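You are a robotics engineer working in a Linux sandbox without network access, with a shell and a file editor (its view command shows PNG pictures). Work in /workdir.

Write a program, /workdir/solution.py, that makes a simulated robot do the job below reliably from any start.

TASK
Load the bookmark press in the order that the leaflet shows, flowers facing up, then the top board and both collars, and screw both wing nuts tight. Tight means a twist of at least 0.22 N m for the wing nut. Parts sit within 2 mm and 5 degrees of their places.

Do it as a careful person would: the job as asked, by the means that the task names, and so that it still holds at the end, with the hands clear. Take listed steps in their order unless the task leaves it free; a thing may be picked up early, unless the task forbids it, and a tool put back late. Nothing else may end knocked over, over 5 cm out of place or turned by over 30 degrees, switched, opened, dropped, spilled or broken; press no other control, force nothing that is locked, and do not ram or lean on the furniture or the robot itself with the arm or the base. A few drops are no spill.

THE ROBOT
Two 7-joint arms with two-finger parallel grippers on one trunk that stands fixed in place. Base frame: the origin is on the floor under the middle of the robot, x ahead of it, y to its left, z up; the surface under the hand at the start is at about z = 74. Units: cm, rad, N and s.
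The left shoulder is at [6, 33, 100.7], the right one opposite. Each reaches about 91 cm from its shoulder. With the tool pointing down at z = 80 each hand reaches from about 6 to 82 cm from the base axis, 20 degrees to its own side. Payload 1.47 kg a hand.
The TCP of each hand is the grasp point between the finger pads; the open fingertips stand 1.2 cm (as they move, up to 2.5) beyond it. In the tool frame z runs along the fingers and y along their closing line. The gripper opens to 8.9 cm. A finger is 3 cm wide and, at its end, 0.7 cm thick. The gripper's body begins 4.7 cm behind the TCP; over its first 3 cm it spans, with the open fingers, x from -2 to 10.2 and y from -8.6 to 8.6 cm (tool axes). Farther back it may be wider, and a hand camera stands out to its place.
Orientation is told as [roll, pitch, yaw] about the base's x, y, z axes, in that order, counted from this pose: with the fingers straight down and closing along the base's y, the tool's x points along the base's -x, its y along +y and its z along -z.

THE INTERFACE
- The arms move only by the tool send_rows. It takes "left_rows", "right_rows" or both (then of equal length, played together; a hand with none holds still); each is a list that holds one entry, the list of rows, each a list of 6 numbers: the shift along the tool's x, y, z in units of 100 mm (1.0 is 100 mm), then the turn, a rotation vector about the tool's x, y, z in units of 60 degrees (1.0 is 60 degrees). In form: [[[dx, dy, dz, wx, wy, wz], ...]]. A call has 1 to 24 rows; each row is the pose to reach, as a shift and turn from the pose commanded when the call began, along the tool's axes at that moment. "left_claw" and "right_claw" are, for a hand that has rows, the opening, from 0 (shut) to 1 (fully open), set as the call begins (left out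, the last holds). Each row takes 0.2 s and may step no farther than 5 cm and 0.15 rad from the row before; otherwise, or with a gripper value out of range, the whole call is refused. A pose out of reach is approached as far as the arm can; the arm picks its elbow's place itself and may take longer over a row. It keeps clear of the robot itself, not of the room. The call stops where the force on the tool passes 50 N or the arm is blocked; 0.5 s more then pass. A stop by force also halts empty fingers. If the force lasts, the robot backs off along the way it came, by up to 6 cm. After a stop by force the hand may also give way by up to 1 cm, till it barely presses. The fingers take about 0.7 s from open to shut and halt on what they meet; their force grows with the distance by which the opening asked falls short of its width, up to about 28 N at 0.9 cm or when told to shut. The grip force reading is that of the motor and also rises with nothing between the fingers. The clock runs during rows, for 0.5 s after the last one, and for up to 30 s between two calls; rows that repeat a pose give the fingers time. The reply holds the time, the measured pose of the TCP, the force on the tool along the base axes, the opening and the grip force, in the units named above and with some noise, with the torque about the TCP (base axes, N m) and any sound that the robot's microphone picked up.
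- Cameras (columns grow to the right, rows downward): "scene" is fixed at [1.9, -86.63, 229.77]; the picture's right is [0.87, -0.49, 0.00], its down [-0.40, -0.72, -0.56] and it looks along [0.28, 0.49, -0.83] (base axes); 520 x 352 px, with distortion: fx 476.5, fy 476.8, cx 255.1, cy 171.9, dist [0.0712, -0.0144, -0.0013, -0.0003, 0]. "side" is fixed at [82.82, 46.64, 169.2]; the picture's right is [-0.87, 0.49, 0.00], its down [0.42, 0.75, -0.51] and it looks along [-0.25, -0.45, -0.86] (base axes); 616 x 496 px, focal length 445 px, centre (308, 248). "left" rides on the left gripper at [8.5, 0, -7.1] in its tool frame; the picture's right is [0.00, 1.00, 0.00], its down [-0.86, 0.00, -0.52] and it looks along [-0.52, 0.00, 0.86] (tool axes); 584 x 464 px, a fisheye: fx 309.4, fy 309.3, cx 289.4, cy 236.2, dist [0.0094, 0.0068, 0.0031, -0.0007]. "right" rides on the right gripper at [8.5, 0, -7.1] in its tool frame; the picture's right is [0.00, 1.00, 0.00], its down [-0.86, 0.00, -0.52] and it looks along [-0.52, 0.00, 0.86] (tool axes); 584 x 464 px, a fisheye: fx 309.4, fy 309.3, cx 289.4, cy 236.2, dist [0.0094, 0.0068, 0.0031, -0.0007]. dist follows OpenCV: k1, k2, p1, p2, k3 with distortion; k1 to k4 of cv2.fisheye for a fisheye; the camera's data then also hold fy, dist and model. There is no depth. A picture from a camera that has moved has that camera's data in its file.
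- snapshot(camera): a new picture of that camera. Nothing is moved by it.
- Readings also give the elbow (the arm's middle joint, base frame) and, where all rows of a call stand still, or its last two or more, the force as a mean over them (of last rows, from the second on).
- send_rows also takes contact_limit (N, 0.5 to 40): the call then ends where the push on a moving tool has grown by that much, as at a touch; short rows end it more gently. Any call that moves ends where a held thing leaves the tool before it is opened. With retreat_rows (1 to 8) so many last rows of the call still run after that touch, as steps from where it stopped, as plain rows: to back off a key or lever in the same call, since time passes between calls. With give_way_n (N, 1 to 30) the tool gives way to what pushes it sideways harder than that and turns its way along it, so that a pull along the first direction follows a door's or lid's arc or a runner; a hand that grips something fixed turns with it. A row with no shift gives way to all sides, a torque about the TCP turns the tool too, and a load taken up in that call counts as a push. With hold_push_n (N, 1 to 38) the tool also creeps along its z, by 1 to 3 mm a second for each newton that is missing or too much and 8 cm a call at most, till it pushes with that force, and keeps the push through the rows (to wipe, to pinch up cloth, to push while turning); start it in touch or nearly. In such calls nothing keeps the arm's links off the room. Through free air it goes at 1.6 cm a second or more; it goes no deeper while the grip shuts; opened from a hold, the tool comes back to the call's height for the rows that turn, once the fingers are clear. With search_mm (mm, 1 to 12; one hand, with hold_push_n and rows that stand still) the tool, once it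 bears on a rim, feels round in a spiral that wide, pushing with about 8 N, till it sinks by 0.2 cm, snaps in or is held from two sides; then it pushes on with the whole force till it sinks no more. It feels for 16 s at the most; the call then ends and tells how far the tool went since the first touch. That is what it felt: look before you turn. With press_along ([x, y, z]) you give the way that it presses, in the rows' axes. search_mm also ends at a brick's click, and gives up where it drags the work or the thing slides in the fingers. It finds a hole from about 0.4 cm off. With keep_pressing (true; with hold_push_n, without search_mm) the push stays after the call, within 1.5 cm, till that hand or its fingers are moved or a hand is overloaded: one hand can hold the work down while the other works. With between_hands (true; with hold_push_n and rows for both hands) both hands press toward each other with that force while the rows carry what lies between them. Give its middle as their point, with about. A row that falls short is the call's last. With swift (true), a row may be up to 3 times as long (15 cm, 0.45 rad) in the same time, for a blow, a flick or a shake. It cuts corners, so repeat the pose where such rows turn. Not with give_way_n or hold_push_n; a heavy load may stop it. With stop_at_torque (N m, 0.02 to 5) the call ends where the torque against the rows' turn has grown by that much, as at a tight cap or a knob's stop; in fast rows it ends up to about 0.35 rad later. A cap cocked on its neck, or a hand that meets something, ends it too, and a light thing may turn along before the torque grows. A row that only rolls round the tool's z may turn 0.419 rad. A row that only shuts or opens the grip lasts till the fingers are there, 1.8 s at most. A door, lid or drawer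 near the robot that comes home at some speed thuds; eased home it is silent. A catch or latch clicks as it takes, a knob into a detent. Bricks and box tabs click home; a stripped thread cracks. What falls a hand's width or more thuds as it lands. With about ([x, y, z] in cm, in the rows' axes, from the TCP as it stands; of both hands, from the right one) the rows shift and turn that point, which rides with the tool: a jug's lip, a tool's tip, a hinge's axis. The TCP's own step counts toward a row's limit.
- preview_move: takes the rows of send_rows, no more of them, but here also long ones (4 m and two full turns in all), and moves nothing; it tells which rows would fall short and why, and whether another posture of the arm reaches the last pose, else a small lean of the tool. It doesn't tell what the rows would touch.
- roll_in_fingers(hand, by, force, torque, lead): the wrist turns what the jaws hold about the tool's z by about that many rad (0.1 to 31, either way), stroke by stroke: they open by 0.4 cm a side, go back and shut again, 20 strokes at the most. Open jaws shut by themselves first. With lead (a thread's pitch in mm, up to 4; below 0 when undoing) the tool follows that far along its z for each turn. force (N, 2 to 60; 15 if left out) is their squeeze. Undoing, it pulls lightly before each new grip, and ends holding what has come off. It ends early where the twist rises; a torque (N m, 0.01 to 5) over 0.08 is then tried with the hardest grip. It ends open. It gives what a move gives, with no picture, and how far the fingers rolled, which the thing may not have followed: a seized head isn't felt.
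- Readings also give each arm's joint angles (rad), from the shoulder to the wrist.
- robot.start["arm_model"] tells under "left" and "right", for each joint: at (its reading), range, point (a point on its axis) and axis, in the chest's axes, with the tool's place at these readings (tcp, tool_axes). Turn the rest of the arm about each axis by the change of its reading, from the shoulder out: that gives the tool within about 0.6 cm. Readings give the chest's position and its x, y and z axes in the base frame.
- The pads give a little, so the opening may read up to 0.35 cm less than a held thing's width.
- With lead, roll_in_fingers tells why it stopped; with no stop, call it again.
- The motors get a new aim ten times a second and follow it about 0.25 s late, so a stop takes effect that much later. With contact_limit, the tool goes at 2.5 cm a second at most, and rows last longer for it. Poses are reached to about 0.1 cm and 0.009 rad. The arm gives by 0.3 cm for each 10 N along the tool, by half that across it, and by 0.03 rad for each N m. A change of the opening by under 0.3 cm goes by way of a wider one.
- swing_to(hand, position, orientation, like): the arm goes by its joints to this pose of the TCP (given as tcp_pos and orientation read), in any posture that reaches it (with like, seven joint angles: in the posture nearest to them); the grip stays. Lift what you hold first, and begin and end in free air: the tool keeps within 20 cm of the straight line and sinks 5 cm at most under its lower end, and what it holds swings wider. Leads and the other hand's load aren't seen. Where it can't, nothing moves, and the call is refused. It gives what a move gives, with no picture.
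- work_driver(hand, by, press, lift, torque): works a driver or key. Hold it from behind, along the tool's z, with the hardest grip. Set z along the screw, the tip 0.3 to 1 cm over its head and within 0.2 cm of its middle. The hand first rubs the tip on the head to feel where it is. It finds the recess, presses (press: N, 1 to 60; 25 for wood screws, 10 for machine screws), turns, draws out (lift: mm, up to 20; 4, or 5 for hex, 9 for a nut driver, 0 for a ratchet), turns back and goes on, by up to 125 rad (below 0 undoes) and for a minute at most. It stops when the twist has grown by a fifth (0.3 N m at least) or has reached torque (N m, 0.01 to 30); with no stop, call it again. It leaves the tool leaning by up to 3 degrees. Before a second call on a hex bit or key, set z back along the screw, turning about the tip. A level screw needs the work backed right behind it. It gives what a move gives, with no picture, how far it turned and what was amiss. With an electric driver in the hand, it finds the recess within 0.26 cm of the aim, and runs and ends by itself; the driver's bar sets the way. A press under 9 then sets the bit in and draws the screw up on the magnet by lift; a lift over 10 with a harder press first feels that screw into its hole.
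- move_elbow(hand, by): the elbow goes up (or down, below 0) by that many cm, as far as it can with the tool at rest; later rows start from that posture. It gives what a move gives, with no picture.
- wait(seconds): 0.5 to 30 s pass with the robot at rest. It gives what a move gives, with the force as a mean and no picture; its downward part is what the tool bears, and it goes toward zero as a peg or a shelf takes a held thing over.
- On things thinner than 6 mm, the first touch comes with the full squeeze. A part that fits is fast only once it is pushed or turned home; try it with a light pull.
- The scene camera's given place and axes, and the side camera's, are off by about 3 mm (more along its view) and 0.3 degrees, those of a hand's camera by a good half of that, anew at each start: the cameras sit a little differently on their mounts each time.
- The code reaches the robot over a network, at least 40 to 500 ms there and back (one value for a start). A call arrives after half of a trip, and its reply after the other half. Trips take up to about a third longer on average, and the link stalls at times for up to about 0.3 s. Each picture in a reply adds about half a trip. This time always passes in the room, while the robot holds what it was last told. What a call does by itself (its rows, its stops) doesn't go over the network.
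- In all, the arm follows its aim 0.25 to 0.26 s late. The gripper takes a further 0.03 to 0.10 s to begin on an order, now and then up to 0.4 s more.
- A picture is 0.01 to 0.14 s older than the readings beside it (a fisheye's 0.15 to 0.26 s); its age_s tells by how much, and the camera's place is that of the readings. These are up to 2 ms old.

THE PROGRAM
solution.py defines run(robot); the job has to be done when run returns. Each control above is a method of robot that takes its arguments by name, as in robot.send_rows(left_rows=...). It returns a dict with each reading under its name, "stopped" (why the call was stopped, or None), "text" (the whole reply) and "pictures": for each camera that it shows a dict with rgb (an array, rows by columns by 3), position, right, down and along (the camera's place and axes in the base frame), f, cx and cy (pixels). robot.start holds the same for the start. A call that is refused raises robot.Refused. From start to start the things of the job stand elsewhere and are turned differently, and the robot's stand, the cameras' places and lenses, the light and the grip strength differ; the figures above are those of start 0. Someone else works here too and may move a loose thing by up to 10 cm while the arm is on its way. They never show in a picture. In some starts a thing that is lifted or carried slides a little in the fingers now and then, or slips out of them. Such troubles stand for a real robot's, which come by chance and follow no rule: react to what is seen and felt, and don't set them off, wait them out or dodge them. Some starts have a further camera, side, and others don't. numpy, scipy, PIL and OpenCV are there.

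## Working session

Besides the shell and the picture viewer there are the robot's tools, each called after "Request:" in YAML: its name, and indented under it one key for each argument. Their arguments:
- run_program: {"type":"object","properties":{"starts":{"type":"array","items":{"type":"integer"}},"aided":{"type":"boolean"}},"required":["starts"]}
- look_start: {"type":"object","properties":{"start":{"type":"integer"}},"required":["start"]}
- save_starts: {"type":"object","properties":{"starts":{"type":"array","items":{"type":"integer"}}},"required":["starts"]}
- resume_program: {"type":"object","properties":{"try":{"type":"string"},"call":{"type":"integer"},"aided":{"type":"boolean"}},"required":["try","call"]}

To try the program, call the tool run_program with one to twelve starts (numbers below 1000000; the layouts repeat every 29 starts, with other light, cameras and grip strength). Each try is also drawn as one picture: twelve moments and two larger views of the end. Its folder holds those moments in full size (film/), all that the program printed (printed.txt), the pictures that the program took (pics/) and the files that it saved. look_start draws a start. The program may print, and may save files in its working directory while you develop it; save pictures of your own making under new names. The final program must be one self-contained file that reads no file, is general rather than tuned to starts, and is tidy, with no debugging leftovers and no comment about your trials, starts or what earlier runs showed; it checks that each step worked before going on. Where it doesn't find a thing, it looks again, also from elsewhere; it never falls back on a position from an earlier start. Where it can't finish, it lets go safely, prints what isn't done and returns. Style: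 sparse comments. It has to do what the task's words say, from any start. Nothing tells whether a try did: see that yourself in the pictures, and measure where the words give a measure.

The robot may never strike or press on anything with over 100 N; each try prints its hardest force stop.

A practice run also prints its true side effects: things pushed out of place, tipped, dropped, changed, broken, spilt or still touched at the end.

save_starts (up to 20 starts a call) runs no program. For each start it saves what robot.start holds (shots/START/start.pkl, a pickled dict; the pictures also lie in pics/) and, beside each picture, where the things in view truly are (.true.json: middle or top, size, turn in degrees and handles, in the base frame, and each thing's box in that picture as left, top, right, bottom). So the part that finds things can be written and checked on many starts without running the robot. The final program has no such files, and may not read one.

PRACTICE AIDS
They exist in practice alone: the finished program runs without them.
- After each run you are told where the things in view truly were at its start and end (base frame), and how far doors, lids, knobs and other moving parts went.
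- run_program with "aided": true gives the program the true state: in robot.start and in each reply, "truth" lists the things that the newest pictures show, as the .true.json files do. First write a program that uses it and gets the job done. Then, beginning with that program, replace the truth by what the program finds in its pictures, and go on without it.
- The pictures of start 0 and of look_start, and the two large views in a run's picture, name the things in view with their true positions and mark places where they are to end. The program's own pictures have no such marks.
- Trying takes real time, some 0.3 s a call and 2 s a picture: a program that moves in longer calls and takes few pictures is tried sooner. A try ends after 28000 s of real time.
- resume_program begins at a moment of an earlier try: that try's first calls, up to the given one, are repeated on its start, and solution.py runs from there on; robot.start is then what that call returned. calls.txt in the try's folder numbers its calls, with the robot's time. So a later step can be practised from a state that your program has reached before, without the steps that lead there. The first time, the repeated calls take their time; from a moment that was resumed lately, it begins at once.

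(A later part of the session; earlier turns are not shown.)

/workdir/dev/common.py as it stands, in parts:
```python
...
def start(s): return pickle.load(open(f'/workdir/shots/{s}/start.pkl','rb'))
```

View /workdir/view/side0.png

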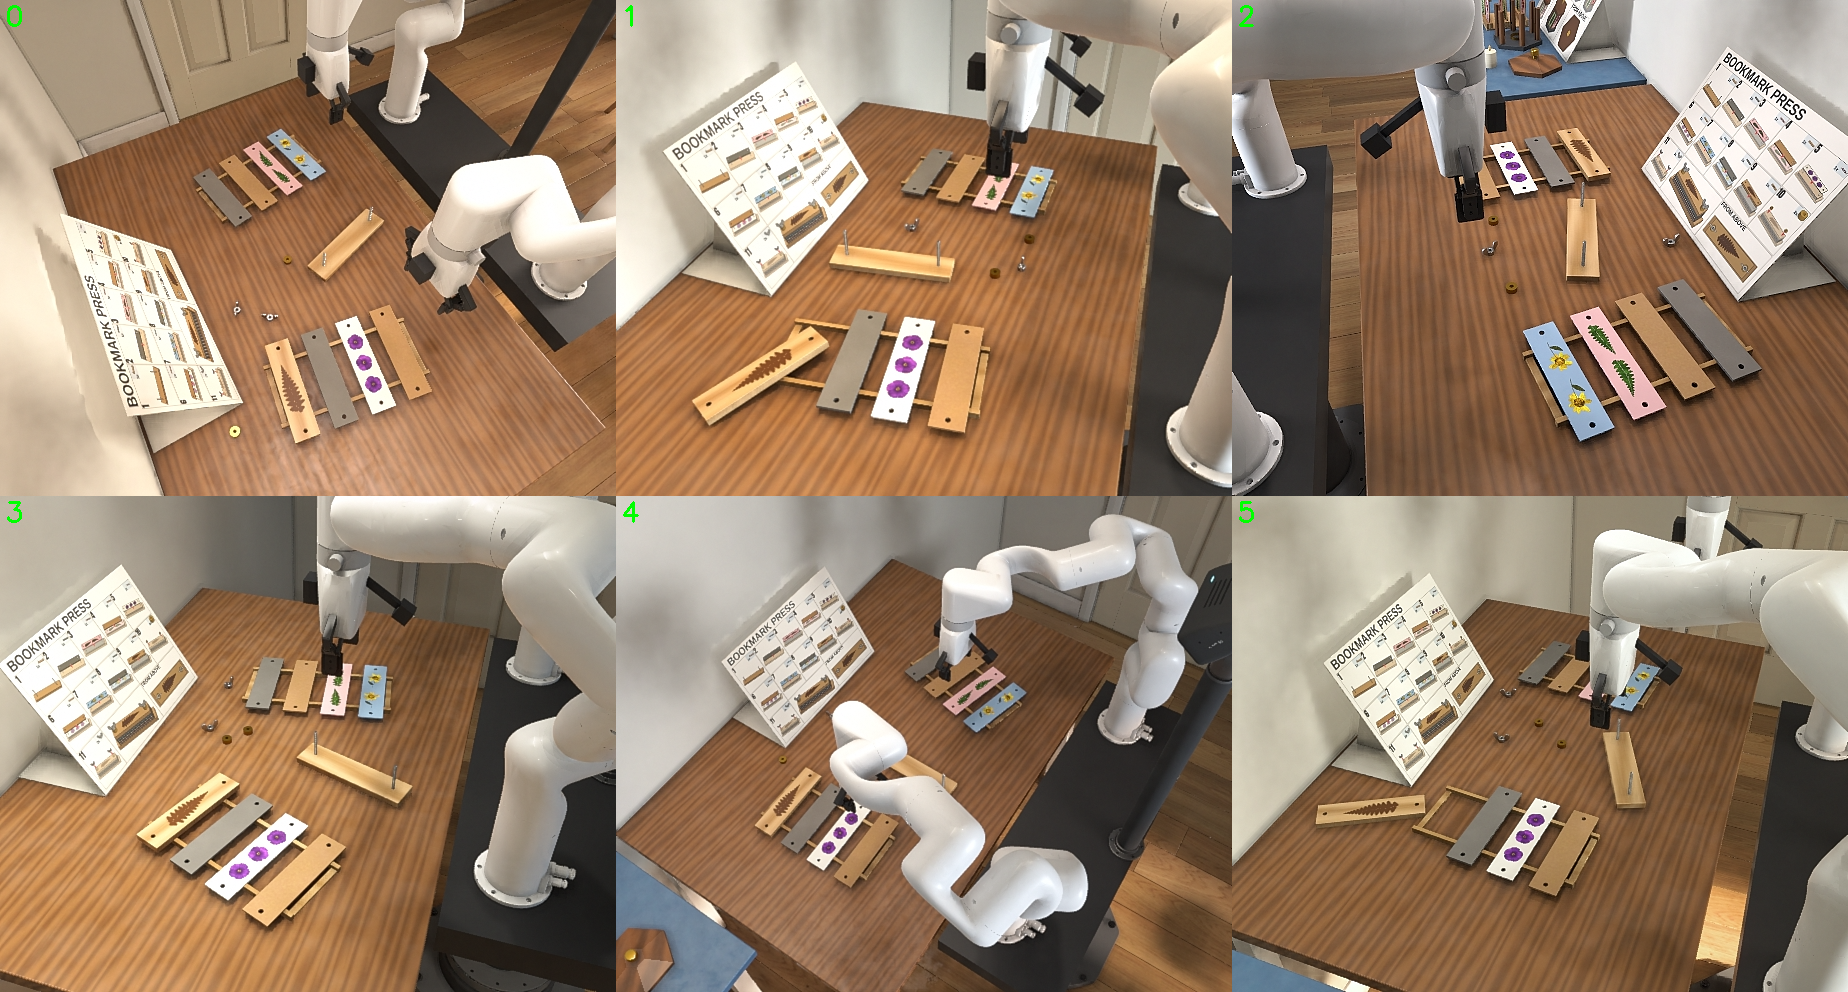

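View /workdir/view/side1.png

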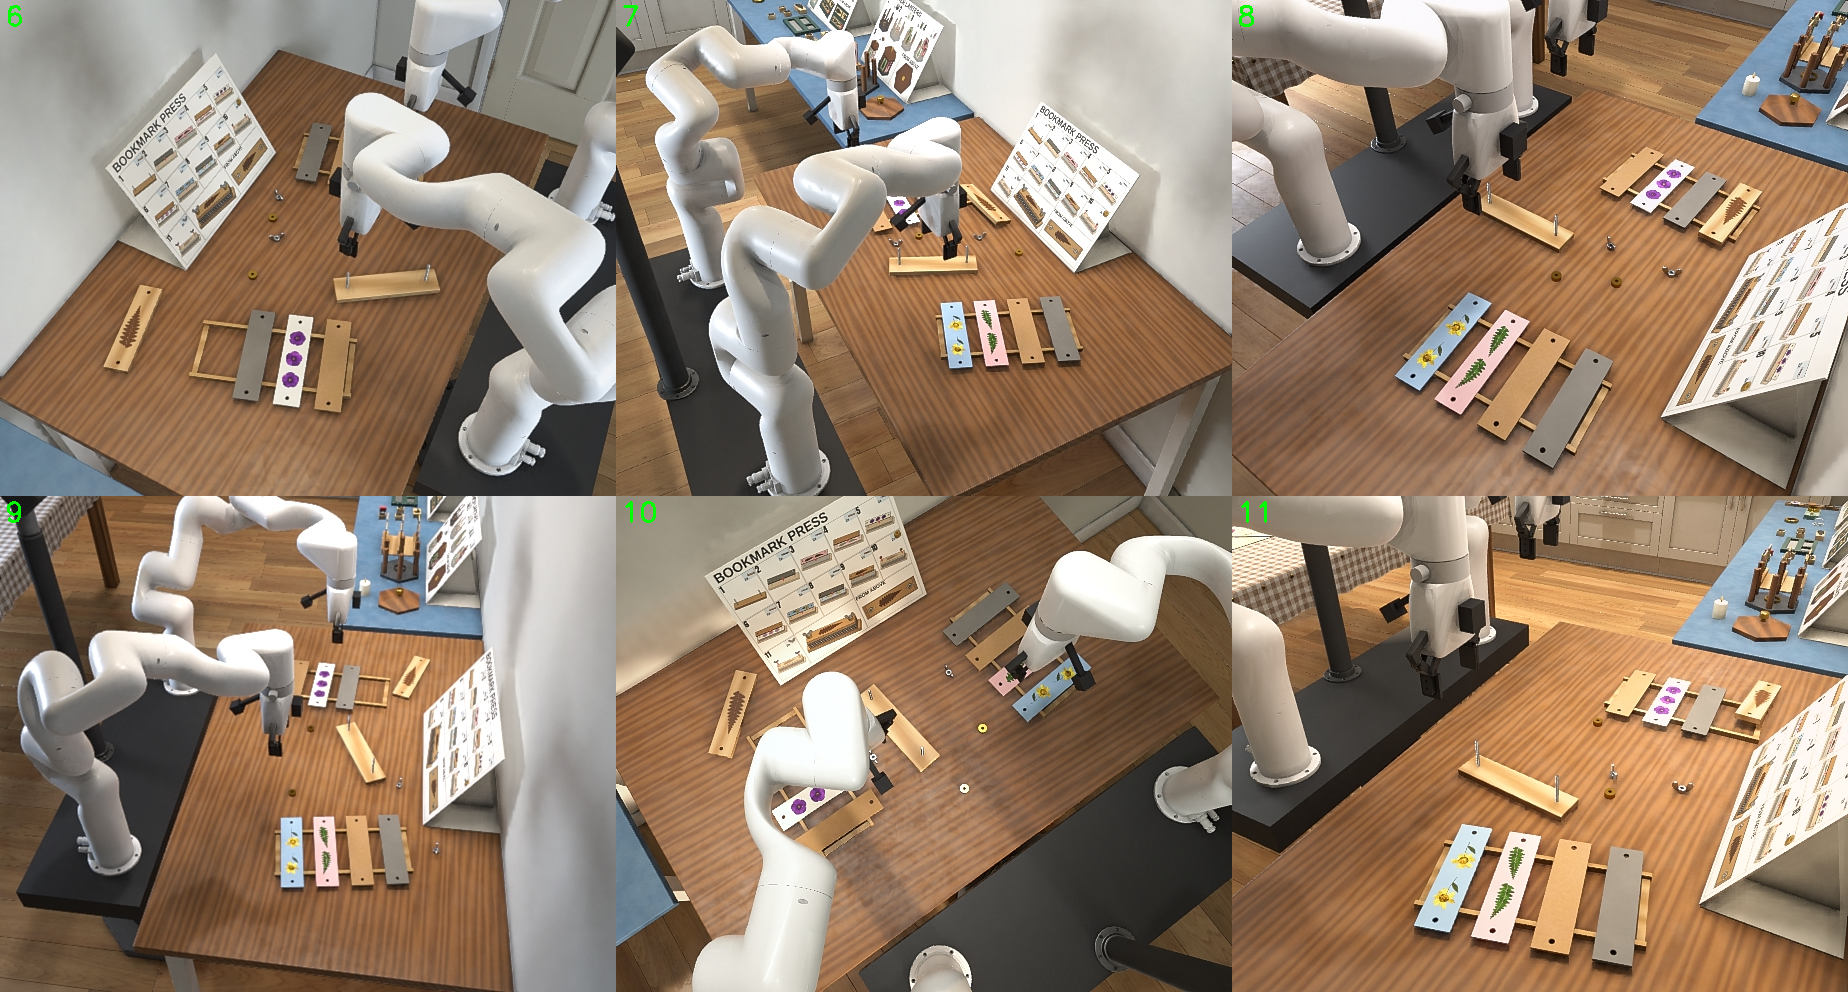

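View /workdir/view/side2.png

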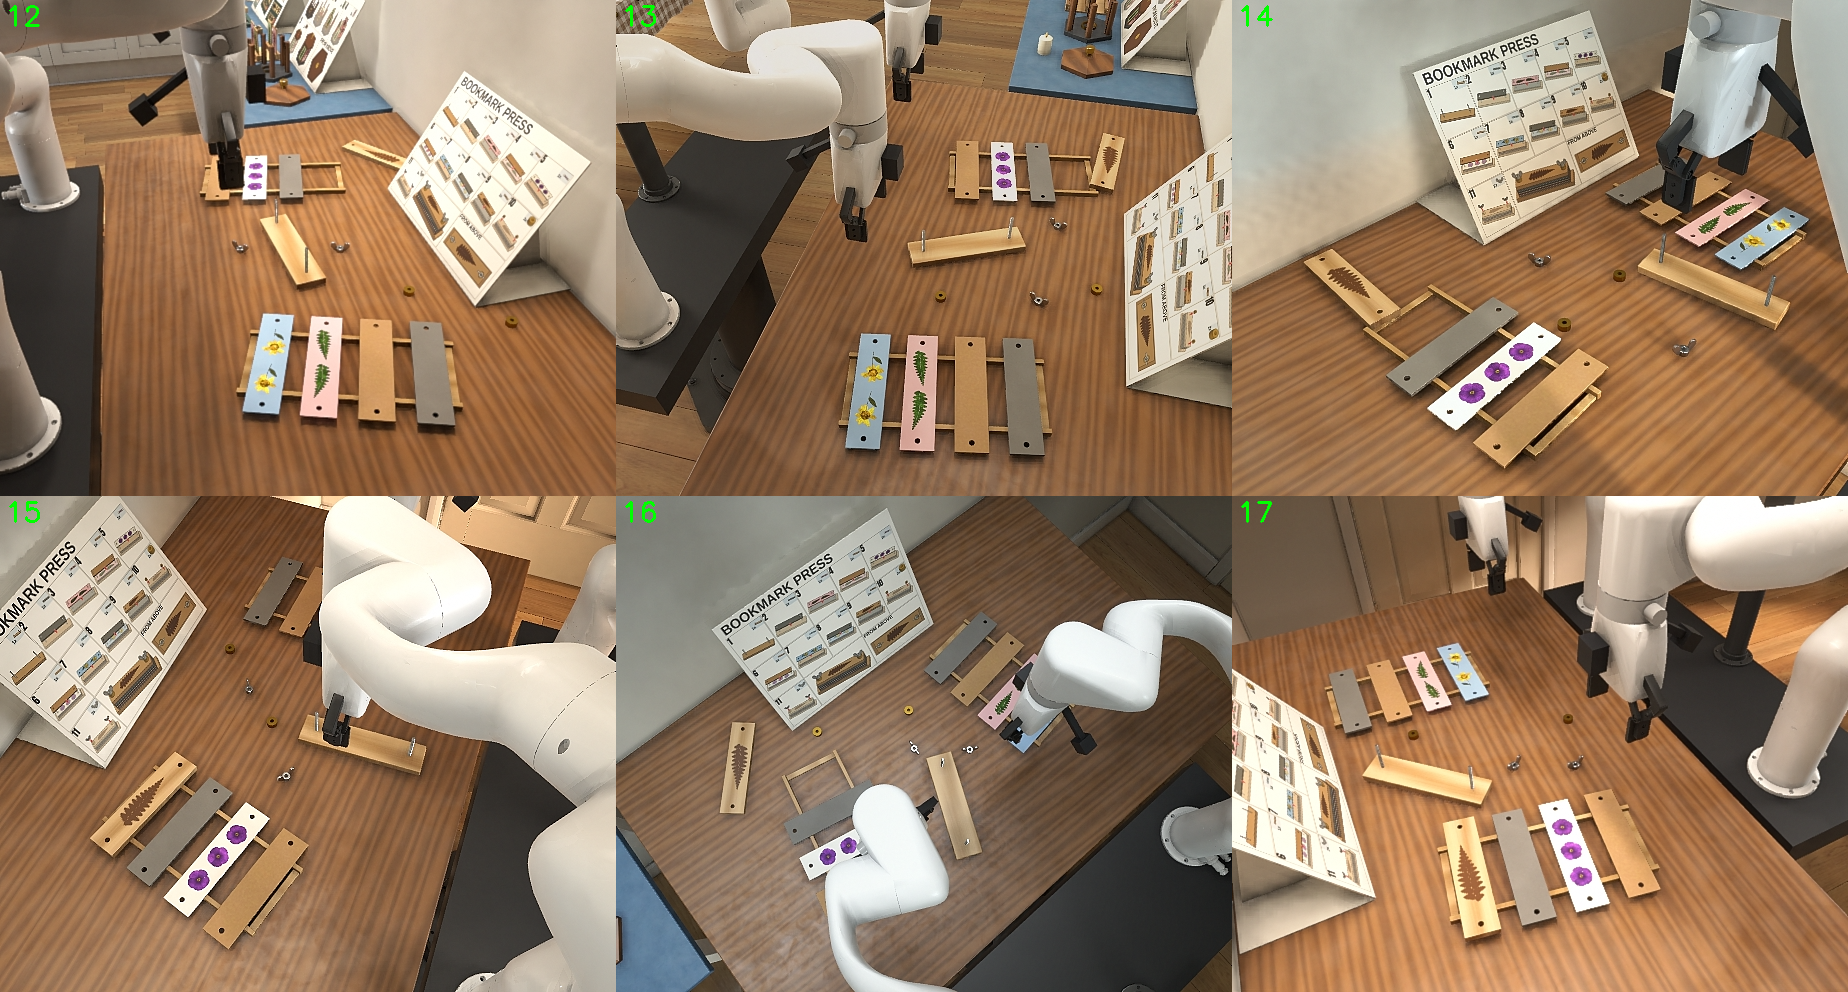

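View /workdir/view/side3.png

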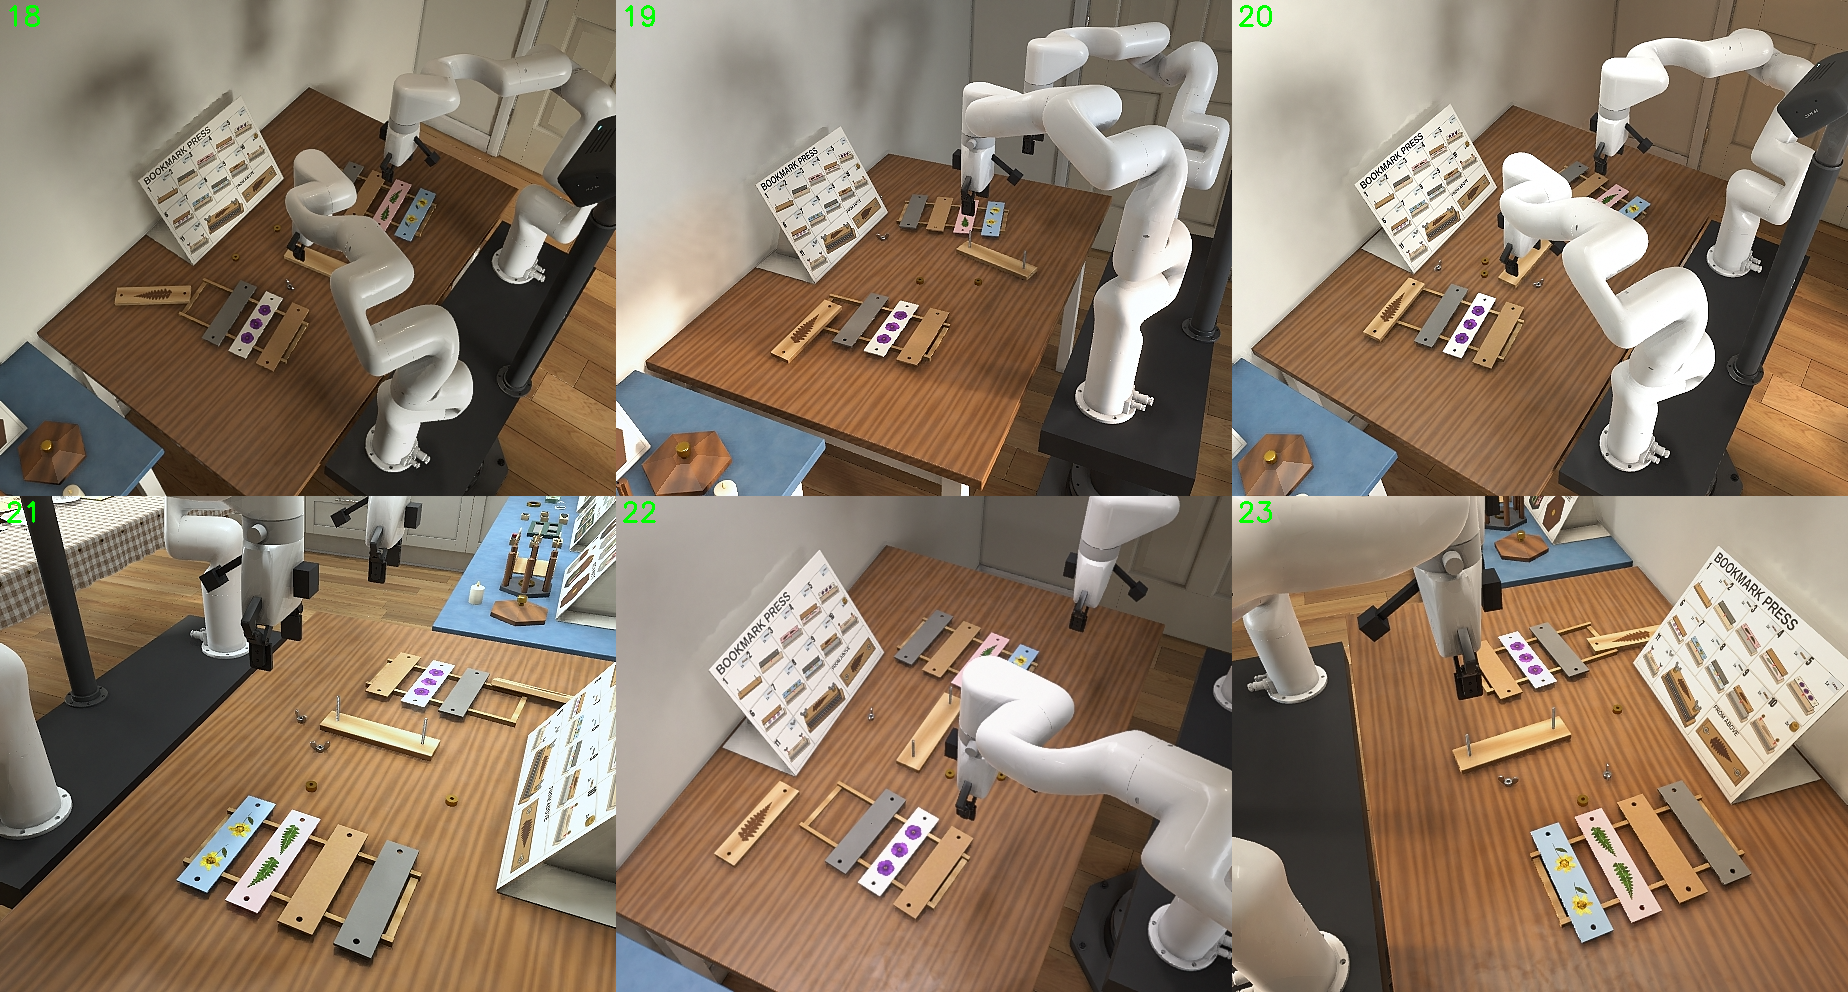

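View /workdir/view/side4.png

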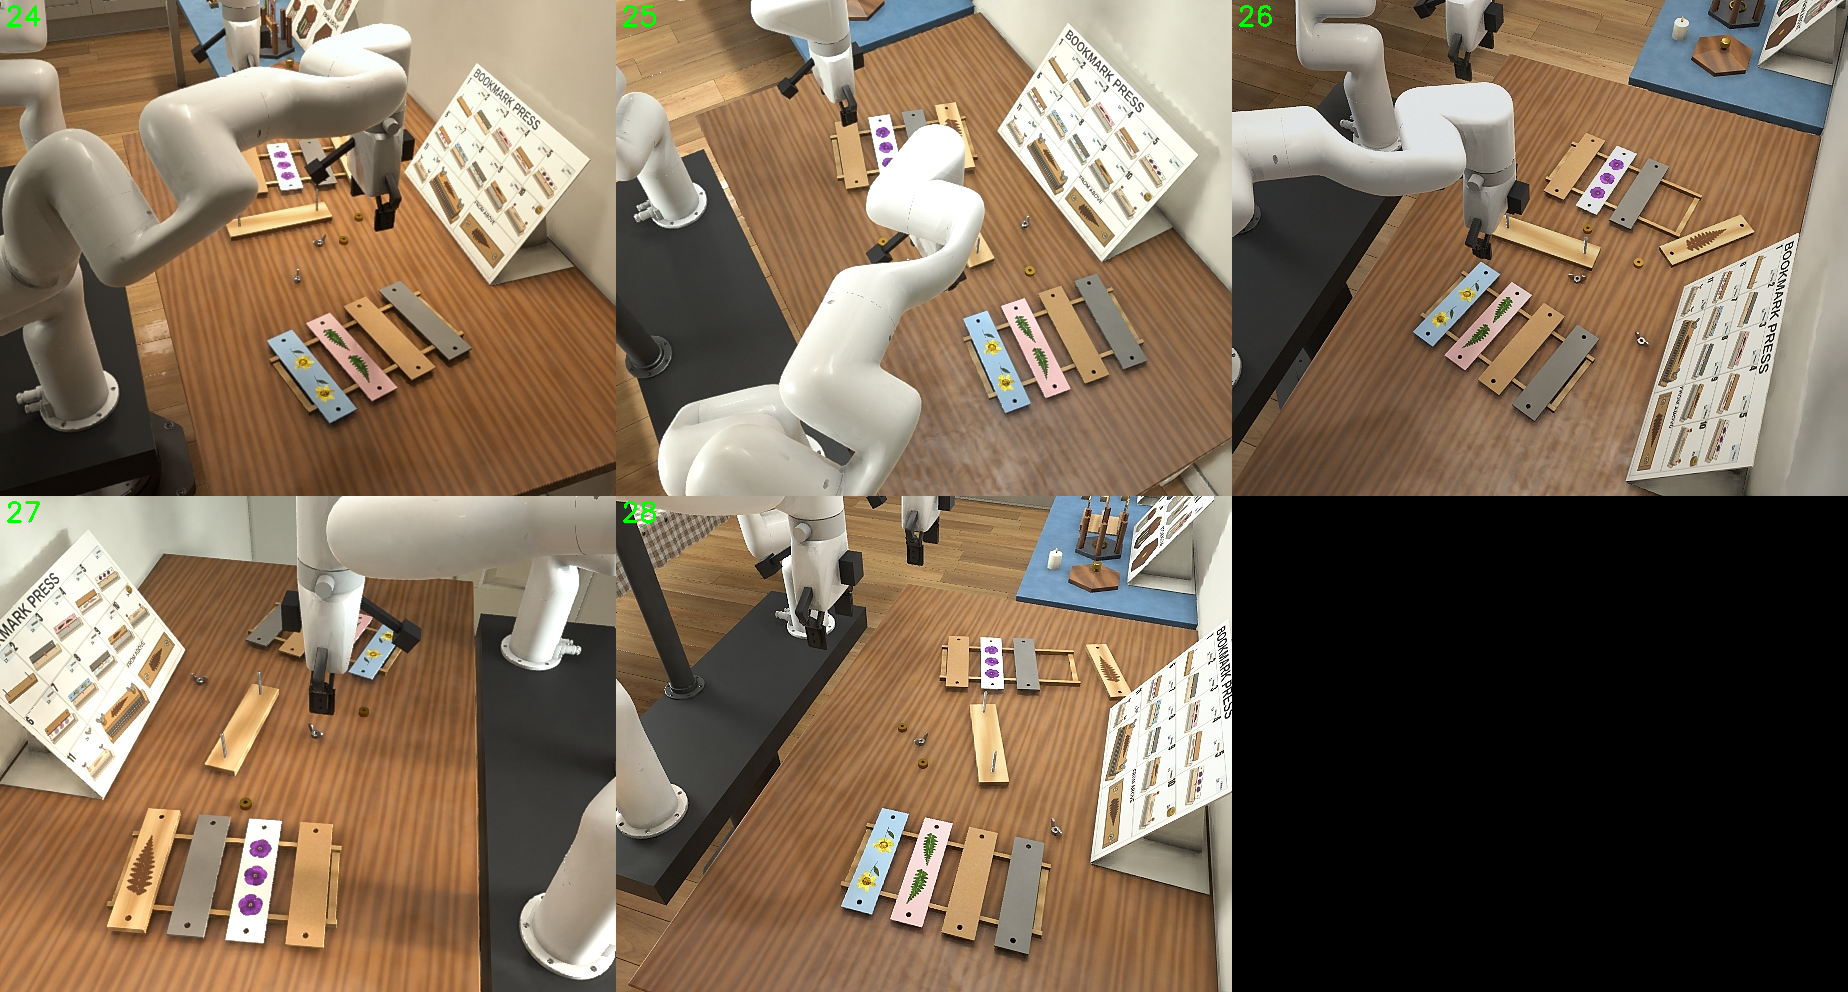

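```bash
cd /workdir; cat > dev/mini.py <<'E'
import numpy as np, cv2, pickle, time
from scipy.spatial.transform import Rotation as Rot
R0=np.diag([-1.,1,-1])
def pose(r,h):
    return np.array(r[h+'_tcp_pos']), Rot.from_euler('xyz',r[h+'_orientation']).as_matrix()@R0
def down(yaw,pitch=0):
    return Rot.from_euler('xyz',[0,pitch,yaw]).as_matrix()@R0
class B:
    def __init__(s,robot):
        s.robot=robot; s.r=robot.start; s.n=0
    def go(s,h,p,R=None,claw=None,step=4.0,**kw):
        while True:
            p0,Rc=pose(s.r,h)
            if R is None: R=Rc
            d=Rc.T@(np.array(p)-p0); w=Rot.from_matrix(Rc.T@R).as_rotvec()
            n=int(max(1,np.ceil(np.linalg.norm(d)/step),np.ceil(np.linalg.norm(w)/0.14)))
            rows=[list(np.r_[d*i/n/10,w*i/n/(np.pi/3)]) for i in range(1,min(n,23)+1)]
            rows.append(rows[-1])
            a={h+'_rows':[rows]}
            if claw is not None: a[h+'_claw']=claw
            t=time.time()
            s.r=s.robot.send_rows(**a,**kw)
            p1,R1=pose(s.r,h)
            print('go',h,np.round(p,2),'->',p1,s.r[h+'_orientation'],s.r['stopped'],'J',s.r[h+'_joint angles'],'F',s.r[h+'_ft_force'],'op',s.r[h+'_opening'],s.r[h+'_grip_force'],list(s.r.get('pictures',{})),'t',s.r['time_s'],'real %.1f'%(time.time()-t))
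            if n<=23 or s.r['stopped']: return s.r
    def snap(s,c,name):
        t=time.time()
        r=s.robot.snapshot(camera=c)
        print('snap',name,'real %.1f'%(time.time()-t),list(r))
        pickle.dump(r,open(name+'.pkl','wb'))
        return r
E
cat dev/mini.py > solution.py; cat >> solution.py <<'E'
def run(robot):
    b=B(robot)
    print(robot.start['truth'])
    print(dir(robot))
    r=b.go('left',[45,45,100])
    print(r['text']); print(list(r))
    b.go('right',[62,3,100],down(0,-0.5))
    r=b.snap('right','leaf'); print(r['text'])
    b.go('right',[70,3,95],down(0,-0.5))
    b.snap('right','leaf2')
    b.go('right',[46,0.6,88],down(np.radians(19)))
    b.snap('right','base')
    b.go('right',[52,-2,82],down(np.radians(109)))
    b.snap('right','base2')
    b.go('right',[69,6,80],down(0))
    b.snap('right','nut')
    b.go('right',[69,6,80],down(0),claw=0)
    b.snap('right','nutc')
    print(robot.preview_move(right_rows=[[[-3,0,0,0,0,0]]])['text'])
    b.go('right',[55,-29,95],down(np.radians(99)),claw=1)
    b.snap('right','rest')
    b.go('right',[51.1,-30.3,82],down(np.radians(99)),claw=0.75)
    b.snap('right','pink')
E
```

```text
(no output)
```

Request:
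run_program:
  starts: [0]
  aided: true

```text
start 0: the program ran to its end; ended at 24 s after 18 calls; force stops 0; side effects: none; picture: runs/003_start0/film.png
truly, at the start (base frame, cm): press base middle [45.9, 0.6, 77.6], turned -161.0 degrees; felt pad middle [66.6, 26.7, 75.4], turned -99.0 degrees; pink blotter middle [51.1, -30.3, 75.3], turned -81.0 degrees; corrugated card middle [50.4, 29.4, 75.4], turned -99.0 degrees; white blotter middle [58.5, 28.1, 75.3], turned -99.0 degrees; corrugated card middle [59.2, -29.0, 75.4], turned -81.0 degrees; blue blotter middle [43.0, -31.6, 75.3], turned -81.0 degrees; felt pad middle [67.3, -27.6, 75.4], turned -81.0 degrees; top board middle [74.7, 25.4, 75.8], turned -99.0 degrees; brass collar middle [88.3, 27.1, 74.5], turned -155.0 degrees; brass collar middle [60.9, -2.5, 74.5], turned 4.0 degrees; wing nut middle [77.2, 3.5, 75.0], turned 58.0 degrees; wing nut middle [71.4, 8.8, 75.0], turned -34.0 degrees; layer rest middle [62.5, 27.4, 74.6], turned -99.0 degrees; layer rest middle [55.1, -29.6, 74.6], turned -81.0 degrees
truly, at the end (base frame, cm): press base middle [45.9, 0.6, 77.6], turned -161.0 degrees; felt pad middle [66.6, 26.7, 75.4], turned -99.0 degrees; pink blotter middle [51.1, -30.3, 75.3], turned -81.0 degrees; corrugated card middle [50.4, 29.4, 75.4], turned -99.0 degrees; white blotter middle [58.5, 28.1, 75.3], turned -99.0 degrees; corrugated card middle [59.2, -29.0, 75.4], turned -81.0 degrees; blue blotter middle [43.0, -31.6, 75.3], turned -81.0 degrees; felt pad middle [67.3, -27.6, 75.4], turned -81.0 degrees; top board middle [74.7, 25.4, 75.8], turned -99.0 degrees; brass collar middle [88.3, 27.1, 74.5], turned -155.0 degrees; brass collar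 middle [60.9, -2.5, 74.5], turned 4.0 degrees; wing nut middle [77.2, 3.5, 75.0], turned 58.0 degrees; wing nut middle [71.4, 8.8, 75.0], turned -34.0 degrees; layer rest middle [55.1, -29.6, 74.6], turned -81.0 degrees; layer rest middle [62.5, 27.4, 74.6], turned -99.0 degrees; leaflet middle [94.4, 1.9, 87.3], turned -90.0 degrees
orientation', 'left_ft_force', 'left_wrist_torque', 'left_opening', 'left_grip_force', 'left_joint angles', 'left_elbow', 'right_tcp_pos', 'right_orientation', 'right_ft_force', 'right_wrist_torque', 'right_opening', 'right_grip_force', 'right_joint angles', 'right_elbow', "left joints allow a turn about the tool's z of", 'chest position', 'chest axes', 'truth', 'pictures']
go right [ 62   3 100] -> [62.12  3.02 99.86] [0.0, -0.494, 0.005] None J [1.354, 0.531, -0.885, 1.618, 0.178, 0.752, -2.621] F [-0.2, 0.2, 0.5] op 8.87 0.0 [] t 4.8 real 2.2
snap leaf real 2.7 ['stopped', 'text', 'taken', 'truth', 'pictures']
taken
go right [70  3 95] -> [70.11  2.77 95.02] [0.001, -0.502, -0.007] None J [1.056, 0.773, -0.716, 1.339, 0.29, 0.745, -2.7] F [-0.1, -0.7, 0.7] op 8.87 0.1 [] t 6.9 real 1.9
snap leaf2 real 2.0 ['stopped', 'text', 'taken', 'truth', 'pictures']
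go right [46.   0.6 88. ] -> [45.69  0.75 88.16] [-0.001, -0.003, 0.333] None J [1.297, 0.318, -0.639, 1.965, 0.232, 0.927, -2.932] F [0.3, 0.1, -0.2] op 8.87 0.1 [] t 9.8 real 2.1
snap base real 2.0 ['stopped', 'text', 'taken', 'truth', 'pictures']
go right [52 -2 82] -> [49.89 -1.09 84.28] [-0.007, -0.003, 1.318] None J [-0.408, 1.62, 1.812, 1.808, -1.571, 1.813, -3.065] F [0.1, -0.7, -0.1] op 8.87 0.2 [] t 12.8 real 2.4
snap base2 real 2.7 ['stopped', 'text', 'taken', 'truth', 'pictures']
go right [69  6 80] -> [67.19  5.28 80.22] [-0.001, -0.002, 0.105] None J [0.34, 1.529, 1.691, 0.435, -1.665, 1.658, -2.473] F [0.3, 0.6, -0.7] op 8.87 0.1 [] t 16.5 real 2.8
snap nut real 1.9 ['stopped', 'text', 'taken', 'truth', 'pictures']
go right [69  6 80] -> [67.2   5.29 80.2 ] [0.0, -0.002, 0.1] None J [0.353, 1.527, 1.691, 0.412, -1.665, 1.658, -2.478] F [-0.3, -0.9, 0.4] op 0.0 19.5 [] t 18.4 real 1.4
snap nutc real 2.3 ['stopped', 'text', 'taken', 'truth', 'pictures']
right hand would fall short: row 1 (row 1: the arm is stretched; short by 29.9 cm and 0.0 rad; no clear posture reaches the last pose from here)
go right [ 55 -29  95] -> [ 60.63 -12.77  87.87] [0.003, 0.002, 0.963] None J [-0.546, 1.539, 1.847, 1.58, -1.532, 1.847, -3.061] F [-0.1, 0.5, -0.2] op 8.86 0.1 [] t 21.7 real 2.5
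snap rest real 1.9 ['stopped', 'text', 'taken', 'truth', 'pictures']
go right [ 51.1 -30.3  82. ] -> [ 60.66 -12.77  87.88] [0.003, 0.002, 0.962] None J [-0.545, 1.539, 1.845, 1.578, -1.532, 1.847, -3.06] F [0.2, 0.2, 1.2] op 6.69 0.2 [] t 23.6 real 1.2
snap pink real 2.3 ['stopped', 'text', 'taken', 'truth', 'pictures']
```

```bash
cd /workdir; ls -R runs/003_start0; cat runs/003_start0/printed.txt | cut -c1-1200; cat runs/003_start0/calls.txt | cut -c1-200
```

```text
runs/003_start0:
base.pkl
base2.pkl
calls.txt
film
film.png
leaf.pkl
leaf2.pkl
nut.pkl
nutc.pkl
pics
pink.pkl
printed.txt
rest.pkl
solution.py

runs/003_start0/film:
00_0s.png
01_0s.png
02_5s.png
03_5s.png
04_13s.png
05_13s.png
06_19s.png
07_19s.png
08_24s.png
09_24s.png
10_24s.png
11_24s.png

runs/003_start0/pics:
000_left.json
000_left.png
000_right.json
000_right.png
000_scene.json
000_scene.png
000_side.json
000_side.png
003_right.json
003_right.png
006_right.json
006_right.png
008_right.json
008_right.png
011_right.json
011_right.png
013_right.json
013_right.png
016_right.json
016_right.png
019_right.json
019_right.png
022_right.json
022_right.png
[{'name': 'press base', 'centre': [45.9, 0.6, 77.6], 'size': [23.0, 5.8, 7.3], 'yaw': -161.0, 'tilt': 0, 'foot_top_z': [74.0, 81.3]}, {'name': 'felt pad', 'centre': [66.6, 26.7, 75.4], 'size': [20.6, 5.2, 0.5], 'yaw': -99.0, 'tilt': 0, 'foot_top_z': [75.2, 75.7]}, {'name': 'pink blotter', 'centre': [51.1, -30.3, 75.3], 'size': [20.6, 5.2, 0.3], 'yaw': -81.0, 'tilt': 0, 'foot_top_z': [75.2, 75.5]}, {'name': 'corrugated card', 'centre': [50.4, 29.4, 75.4], 'size': [20.6, 5.2, 0.4], 'yaw': -99.0, 'tilt': 0, 'foot_top_z': [75.2, 75.6]}, {'name': 'white blotter', 'centre': [58.5, 28.1, 75.3], 'size': [20.6, 5.2, 0.3], 'yaw': -99.0, 'tilt': 0, 'foot_top_z': [75.2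, 75.5]}, {'name': 'corrugated card', 'centre': [59.2, -29.0, 75.4], 'size': [20.6, 5.2, 0.4], 'yaw': -81.0, 'tilt': 0, 'foot_top_z': [75.2, 75.6]}, {'name': 'blue blotter', 'centre': [43.0, -31.6, 75.3], 'size': [20.6, 5.2, 0.3], 'yaw': -81.0, 'tilt': 0, 'foot_top_z': [75.2, 75.5]}, {'name': 'felt pad', 'centre': [67.3, -27.6, 75.4], 'size': [20.6, 5.2, 0.5], 'yaw': -81.0, 'tilt': 0, 'foot_top_z': [75.2, 75.7]}, {'name': 'top board', 'centre': [74.7, 25.4, 75.8], 'size': [20.6, 5.2, 1.2], 'yaw': -99.0, 'tilt': 0, 'foot_top_z': [
['Refused', '__class__', '__delattr__', '__dict__', '__dir__', '__doc__', '__eq__', '__firstlineno__', '__format__', '__ge__', '__getattr__', '__getattribute__', '__getstate__', '__gt__', '__hash__', '__init__', '__init_subclass__', '__le__', '__lt__', '__module__', '__ne__', '__new__', '__reduce__', '__reduce_ex__', '__repr__', '__setattr__', '__sizeof__', '__static_attributes__', '__str__', '__subclasshook__', '__weakref__', '_answer', '_n', 'start']
go left [ 45  45 100] -> [44.94 45.03 99.92] [0.0, 0.0, 0.0] None J [1.096, -0.682, -1.115, 2.147, -0.614, 1.379, -2.92] F [-0.2, 0.2, -0.2] op 8.85 0.1 [] t 2.1 real 1.7
time_s: 2.1
left_tcp_pos: [44.94, 45.03, 99.92]
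left_orientation: [0.0, 0.0, 0.0]
left_ft_force: [-0.2, 0.2, -0.2]
left_wrist_torque: [-0.02, 0.01, -0.01]
left_opening: 8.85
left_grip_force: 0.1
left_joint angles: [1.096, -0.682, -1.115, 2.147, -0.614, 1.379, -2.92]
left_elbow: [2.65, 49.74, 124.98]
right_tcp_pos: [42.79, -17.61, 103.79]
right_orientation: [0.0, 0.0, 0.0]
right_ft_force: [0.4, -0.4, 0.6]
right_wrist_torque: [0.01, 0.05, -0.05]
right_opening: 8.87
right_grip_force: 0.1
right_joint angles: [1.433, -0.452, -0.857, 2.103, -0.344, 1.358, -2.438]
right_elbow: [8.64, -43.06, 128.33]
left joints allow a turn about the tool's z of: [0.524, -6.283]
chest position: [-0.0, -0.01, 100.69]
chest axes: [[1.0, 0.0001, 0.0], [-0.0001, 1.0, 0.0], [0.0, 0.0, 1.0]]
['stopped', 'text', 'time_s', 'left_tcp_pos', 'left_orientation', 'left_ft_force', 'left_wrist_torque', 'left_opening', 'left_grip_force', 'left_joint angles', 'left_elbow', 'right_tcp_pos', 'right_orientation', 'right_ft_force', 'right_wrist_torque', 'right_opening', 'right_grip_force', 'right_joint angles', 'right_elbow', "left joints allow a turn about the tool's z of", 'chest position', 'chest axes', 'truth', 'pictures']
go right [ 62   3 100] -> [62.12  3.02 99.86] [0.0, -0.494, 0.005] None J [1.354, 0.531, -0.885, 1.618, 0.178, 0.752, -2.621] F [-0.2, 0.2, 0.5] op 8.87 0.0 [] t 4.8 real 2.2
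snap leaf real 2.7 ['stopped', 'text', 'taken', 'truth', 'pictures']
taken
go right [70  3 95] -> [70.11  2.77 95.02] [0.001, -0.502, -0.007] None J [1.056, 0.773, -0.716, 1.339, 0.29, 0.745, -2.7] F [-0.1, -0.7, 0.7] op 8.87 0.1 [] t 6.9 real 1.9
snap leaf2 real 2.0 ['stopped', 'text', 'taken', 'truth', 'pictures']
go right [46.   0.6 88. ] -> [45.69  0.75 88.16] [-0.001, -0.003, 0.333] None J [1.297, 0.318, -0.639, 1.965, 0.232, 0.927, -2.932] F [0.3, 0.1, -0.2] op 8.87 0.1 [] t 9.8 real 2.1
snap base real 2.0 ['stopped', 'text', 'taken', 'truth', 'pictures']
go right [52 -2 82] -> [49.89 -1.09 84.28] [-0.007, -0.003, 1.318] None J [-0.408, 1.62, 1.812, 1.808, -1.571, 1.813, -3.065] F [0.1, -0.7, -0.1] op 8.87 0.2 [] t 12.8 real 2.4
snap base2 real 2.7 ['stopped', 'text', 'taken', 'truth', 'pictures']
go right [69  6 80] -> [67.19  5.28 80.22] [-0.001, -0.002, 0.105] None J [0.34, 1.529, 1.691, 0.435, -1.665, 1.658, -2.473] F [0.3, 0.6, -0.7] op 8.87 0.1 [] t 16.5 real 2.8
snap nut real 1.9 ['stopped', 'text', 'taken', 'truth', 'pictures']
go right [69  6 80] -> [67.2   5.29 80.2 ] [0.0, -0.002, 0.1] None J [0.353, 1.527, 1.691, 0.412, -1.665, 1.658, -2.478] F [-0.3, -0.9, 0.4] op 0.0 19.5 [] t 18.4 real 1.4
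snap nutc real 2.3 ['stopped', 'text', 'taken', 'truth', 'pictures']
right hand would fall short: row 1 (row 1: the arm is stretched; short by 29.9 cm and 0.0 rad; no clear posture reaches the last pose from here)
go right [ 55 -29  95] -> [ 60.63 -12.77  87.87] [0.003, 0.002, 0.963] None J [-0.546, 1.539, 1.847, 1.58, -1.532, 1.847, -3.061] F [-0.1, 0.5, -0.2] op 8.86 0.1 [] t 21.7 real 2.5
snap rest real 1.9 ['stopped', 'text', 'taken', 'truth', 'pictures']
go right [ 51.1 -30.3  82. ] -> [ 60.66 -12.77  87.88] [0.003, 0.002, 0.962] None J [-0.545, 1.539, 1.845, 1.578, -1.532, 1.847, -3.06] F [0.2, 0.2, 1.2] op 6.69 0.2 [] t 23.6 real 1.2
snap pink real 2.3 ['stopped', 'text', 'taken', 'truth', 'pictures']
1 2.1 s send_rows
2 4.8 s send_rows
3 5.1 s snapshot
4 6.9 s send_rows
5 7.3 s snapshot
6 9.8 s send_rows
7 10.1 s snapshot
8 12.8 s send_rows
9 13.2 s snapshot
10 16.5 s send_rows
11 16.8 s snapshot
12 18.4 s send_rows
13 18.7 s snapshot
14 19.2 s preview_move
15 21.7 s send_rows
16 22.0 s snapshot
17 23.6 s send_rows
18 24.0 s snapshot
```

View /workdir/runs/003_start0/film.png

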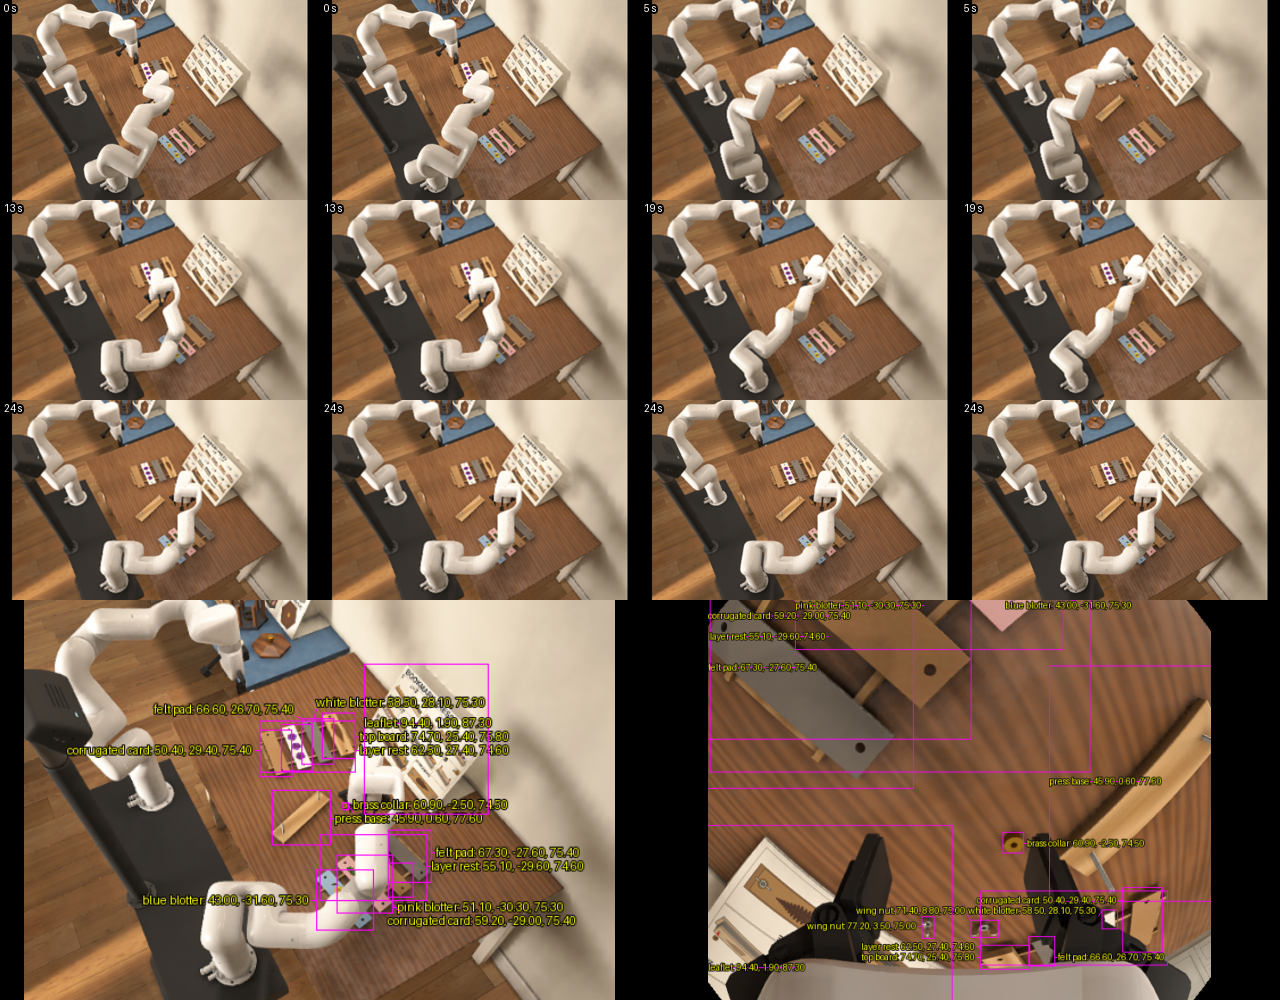

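```bash
cd /workdir; python3 - <<'E'
import cv2,numpy as np
f=lambda n:cv2.imread(f'runs/003_start0/pics/{n:03d}_right.png')
a=cv2.rotate(f(6),cv2.ROTATE_180)
cv2.imwrite('view/a.png',cv2.resize(a,None,fx=2.2,fy=2.2,interpolation=cv2.INTER_CUBIC))
cv2.imwrite('view/b.png',np.vstack([np.hstack([f(3),f(8),f(11)]),np.hstack([f(13),f(16),f(22)])]))
E
```

```text
(no output)
```

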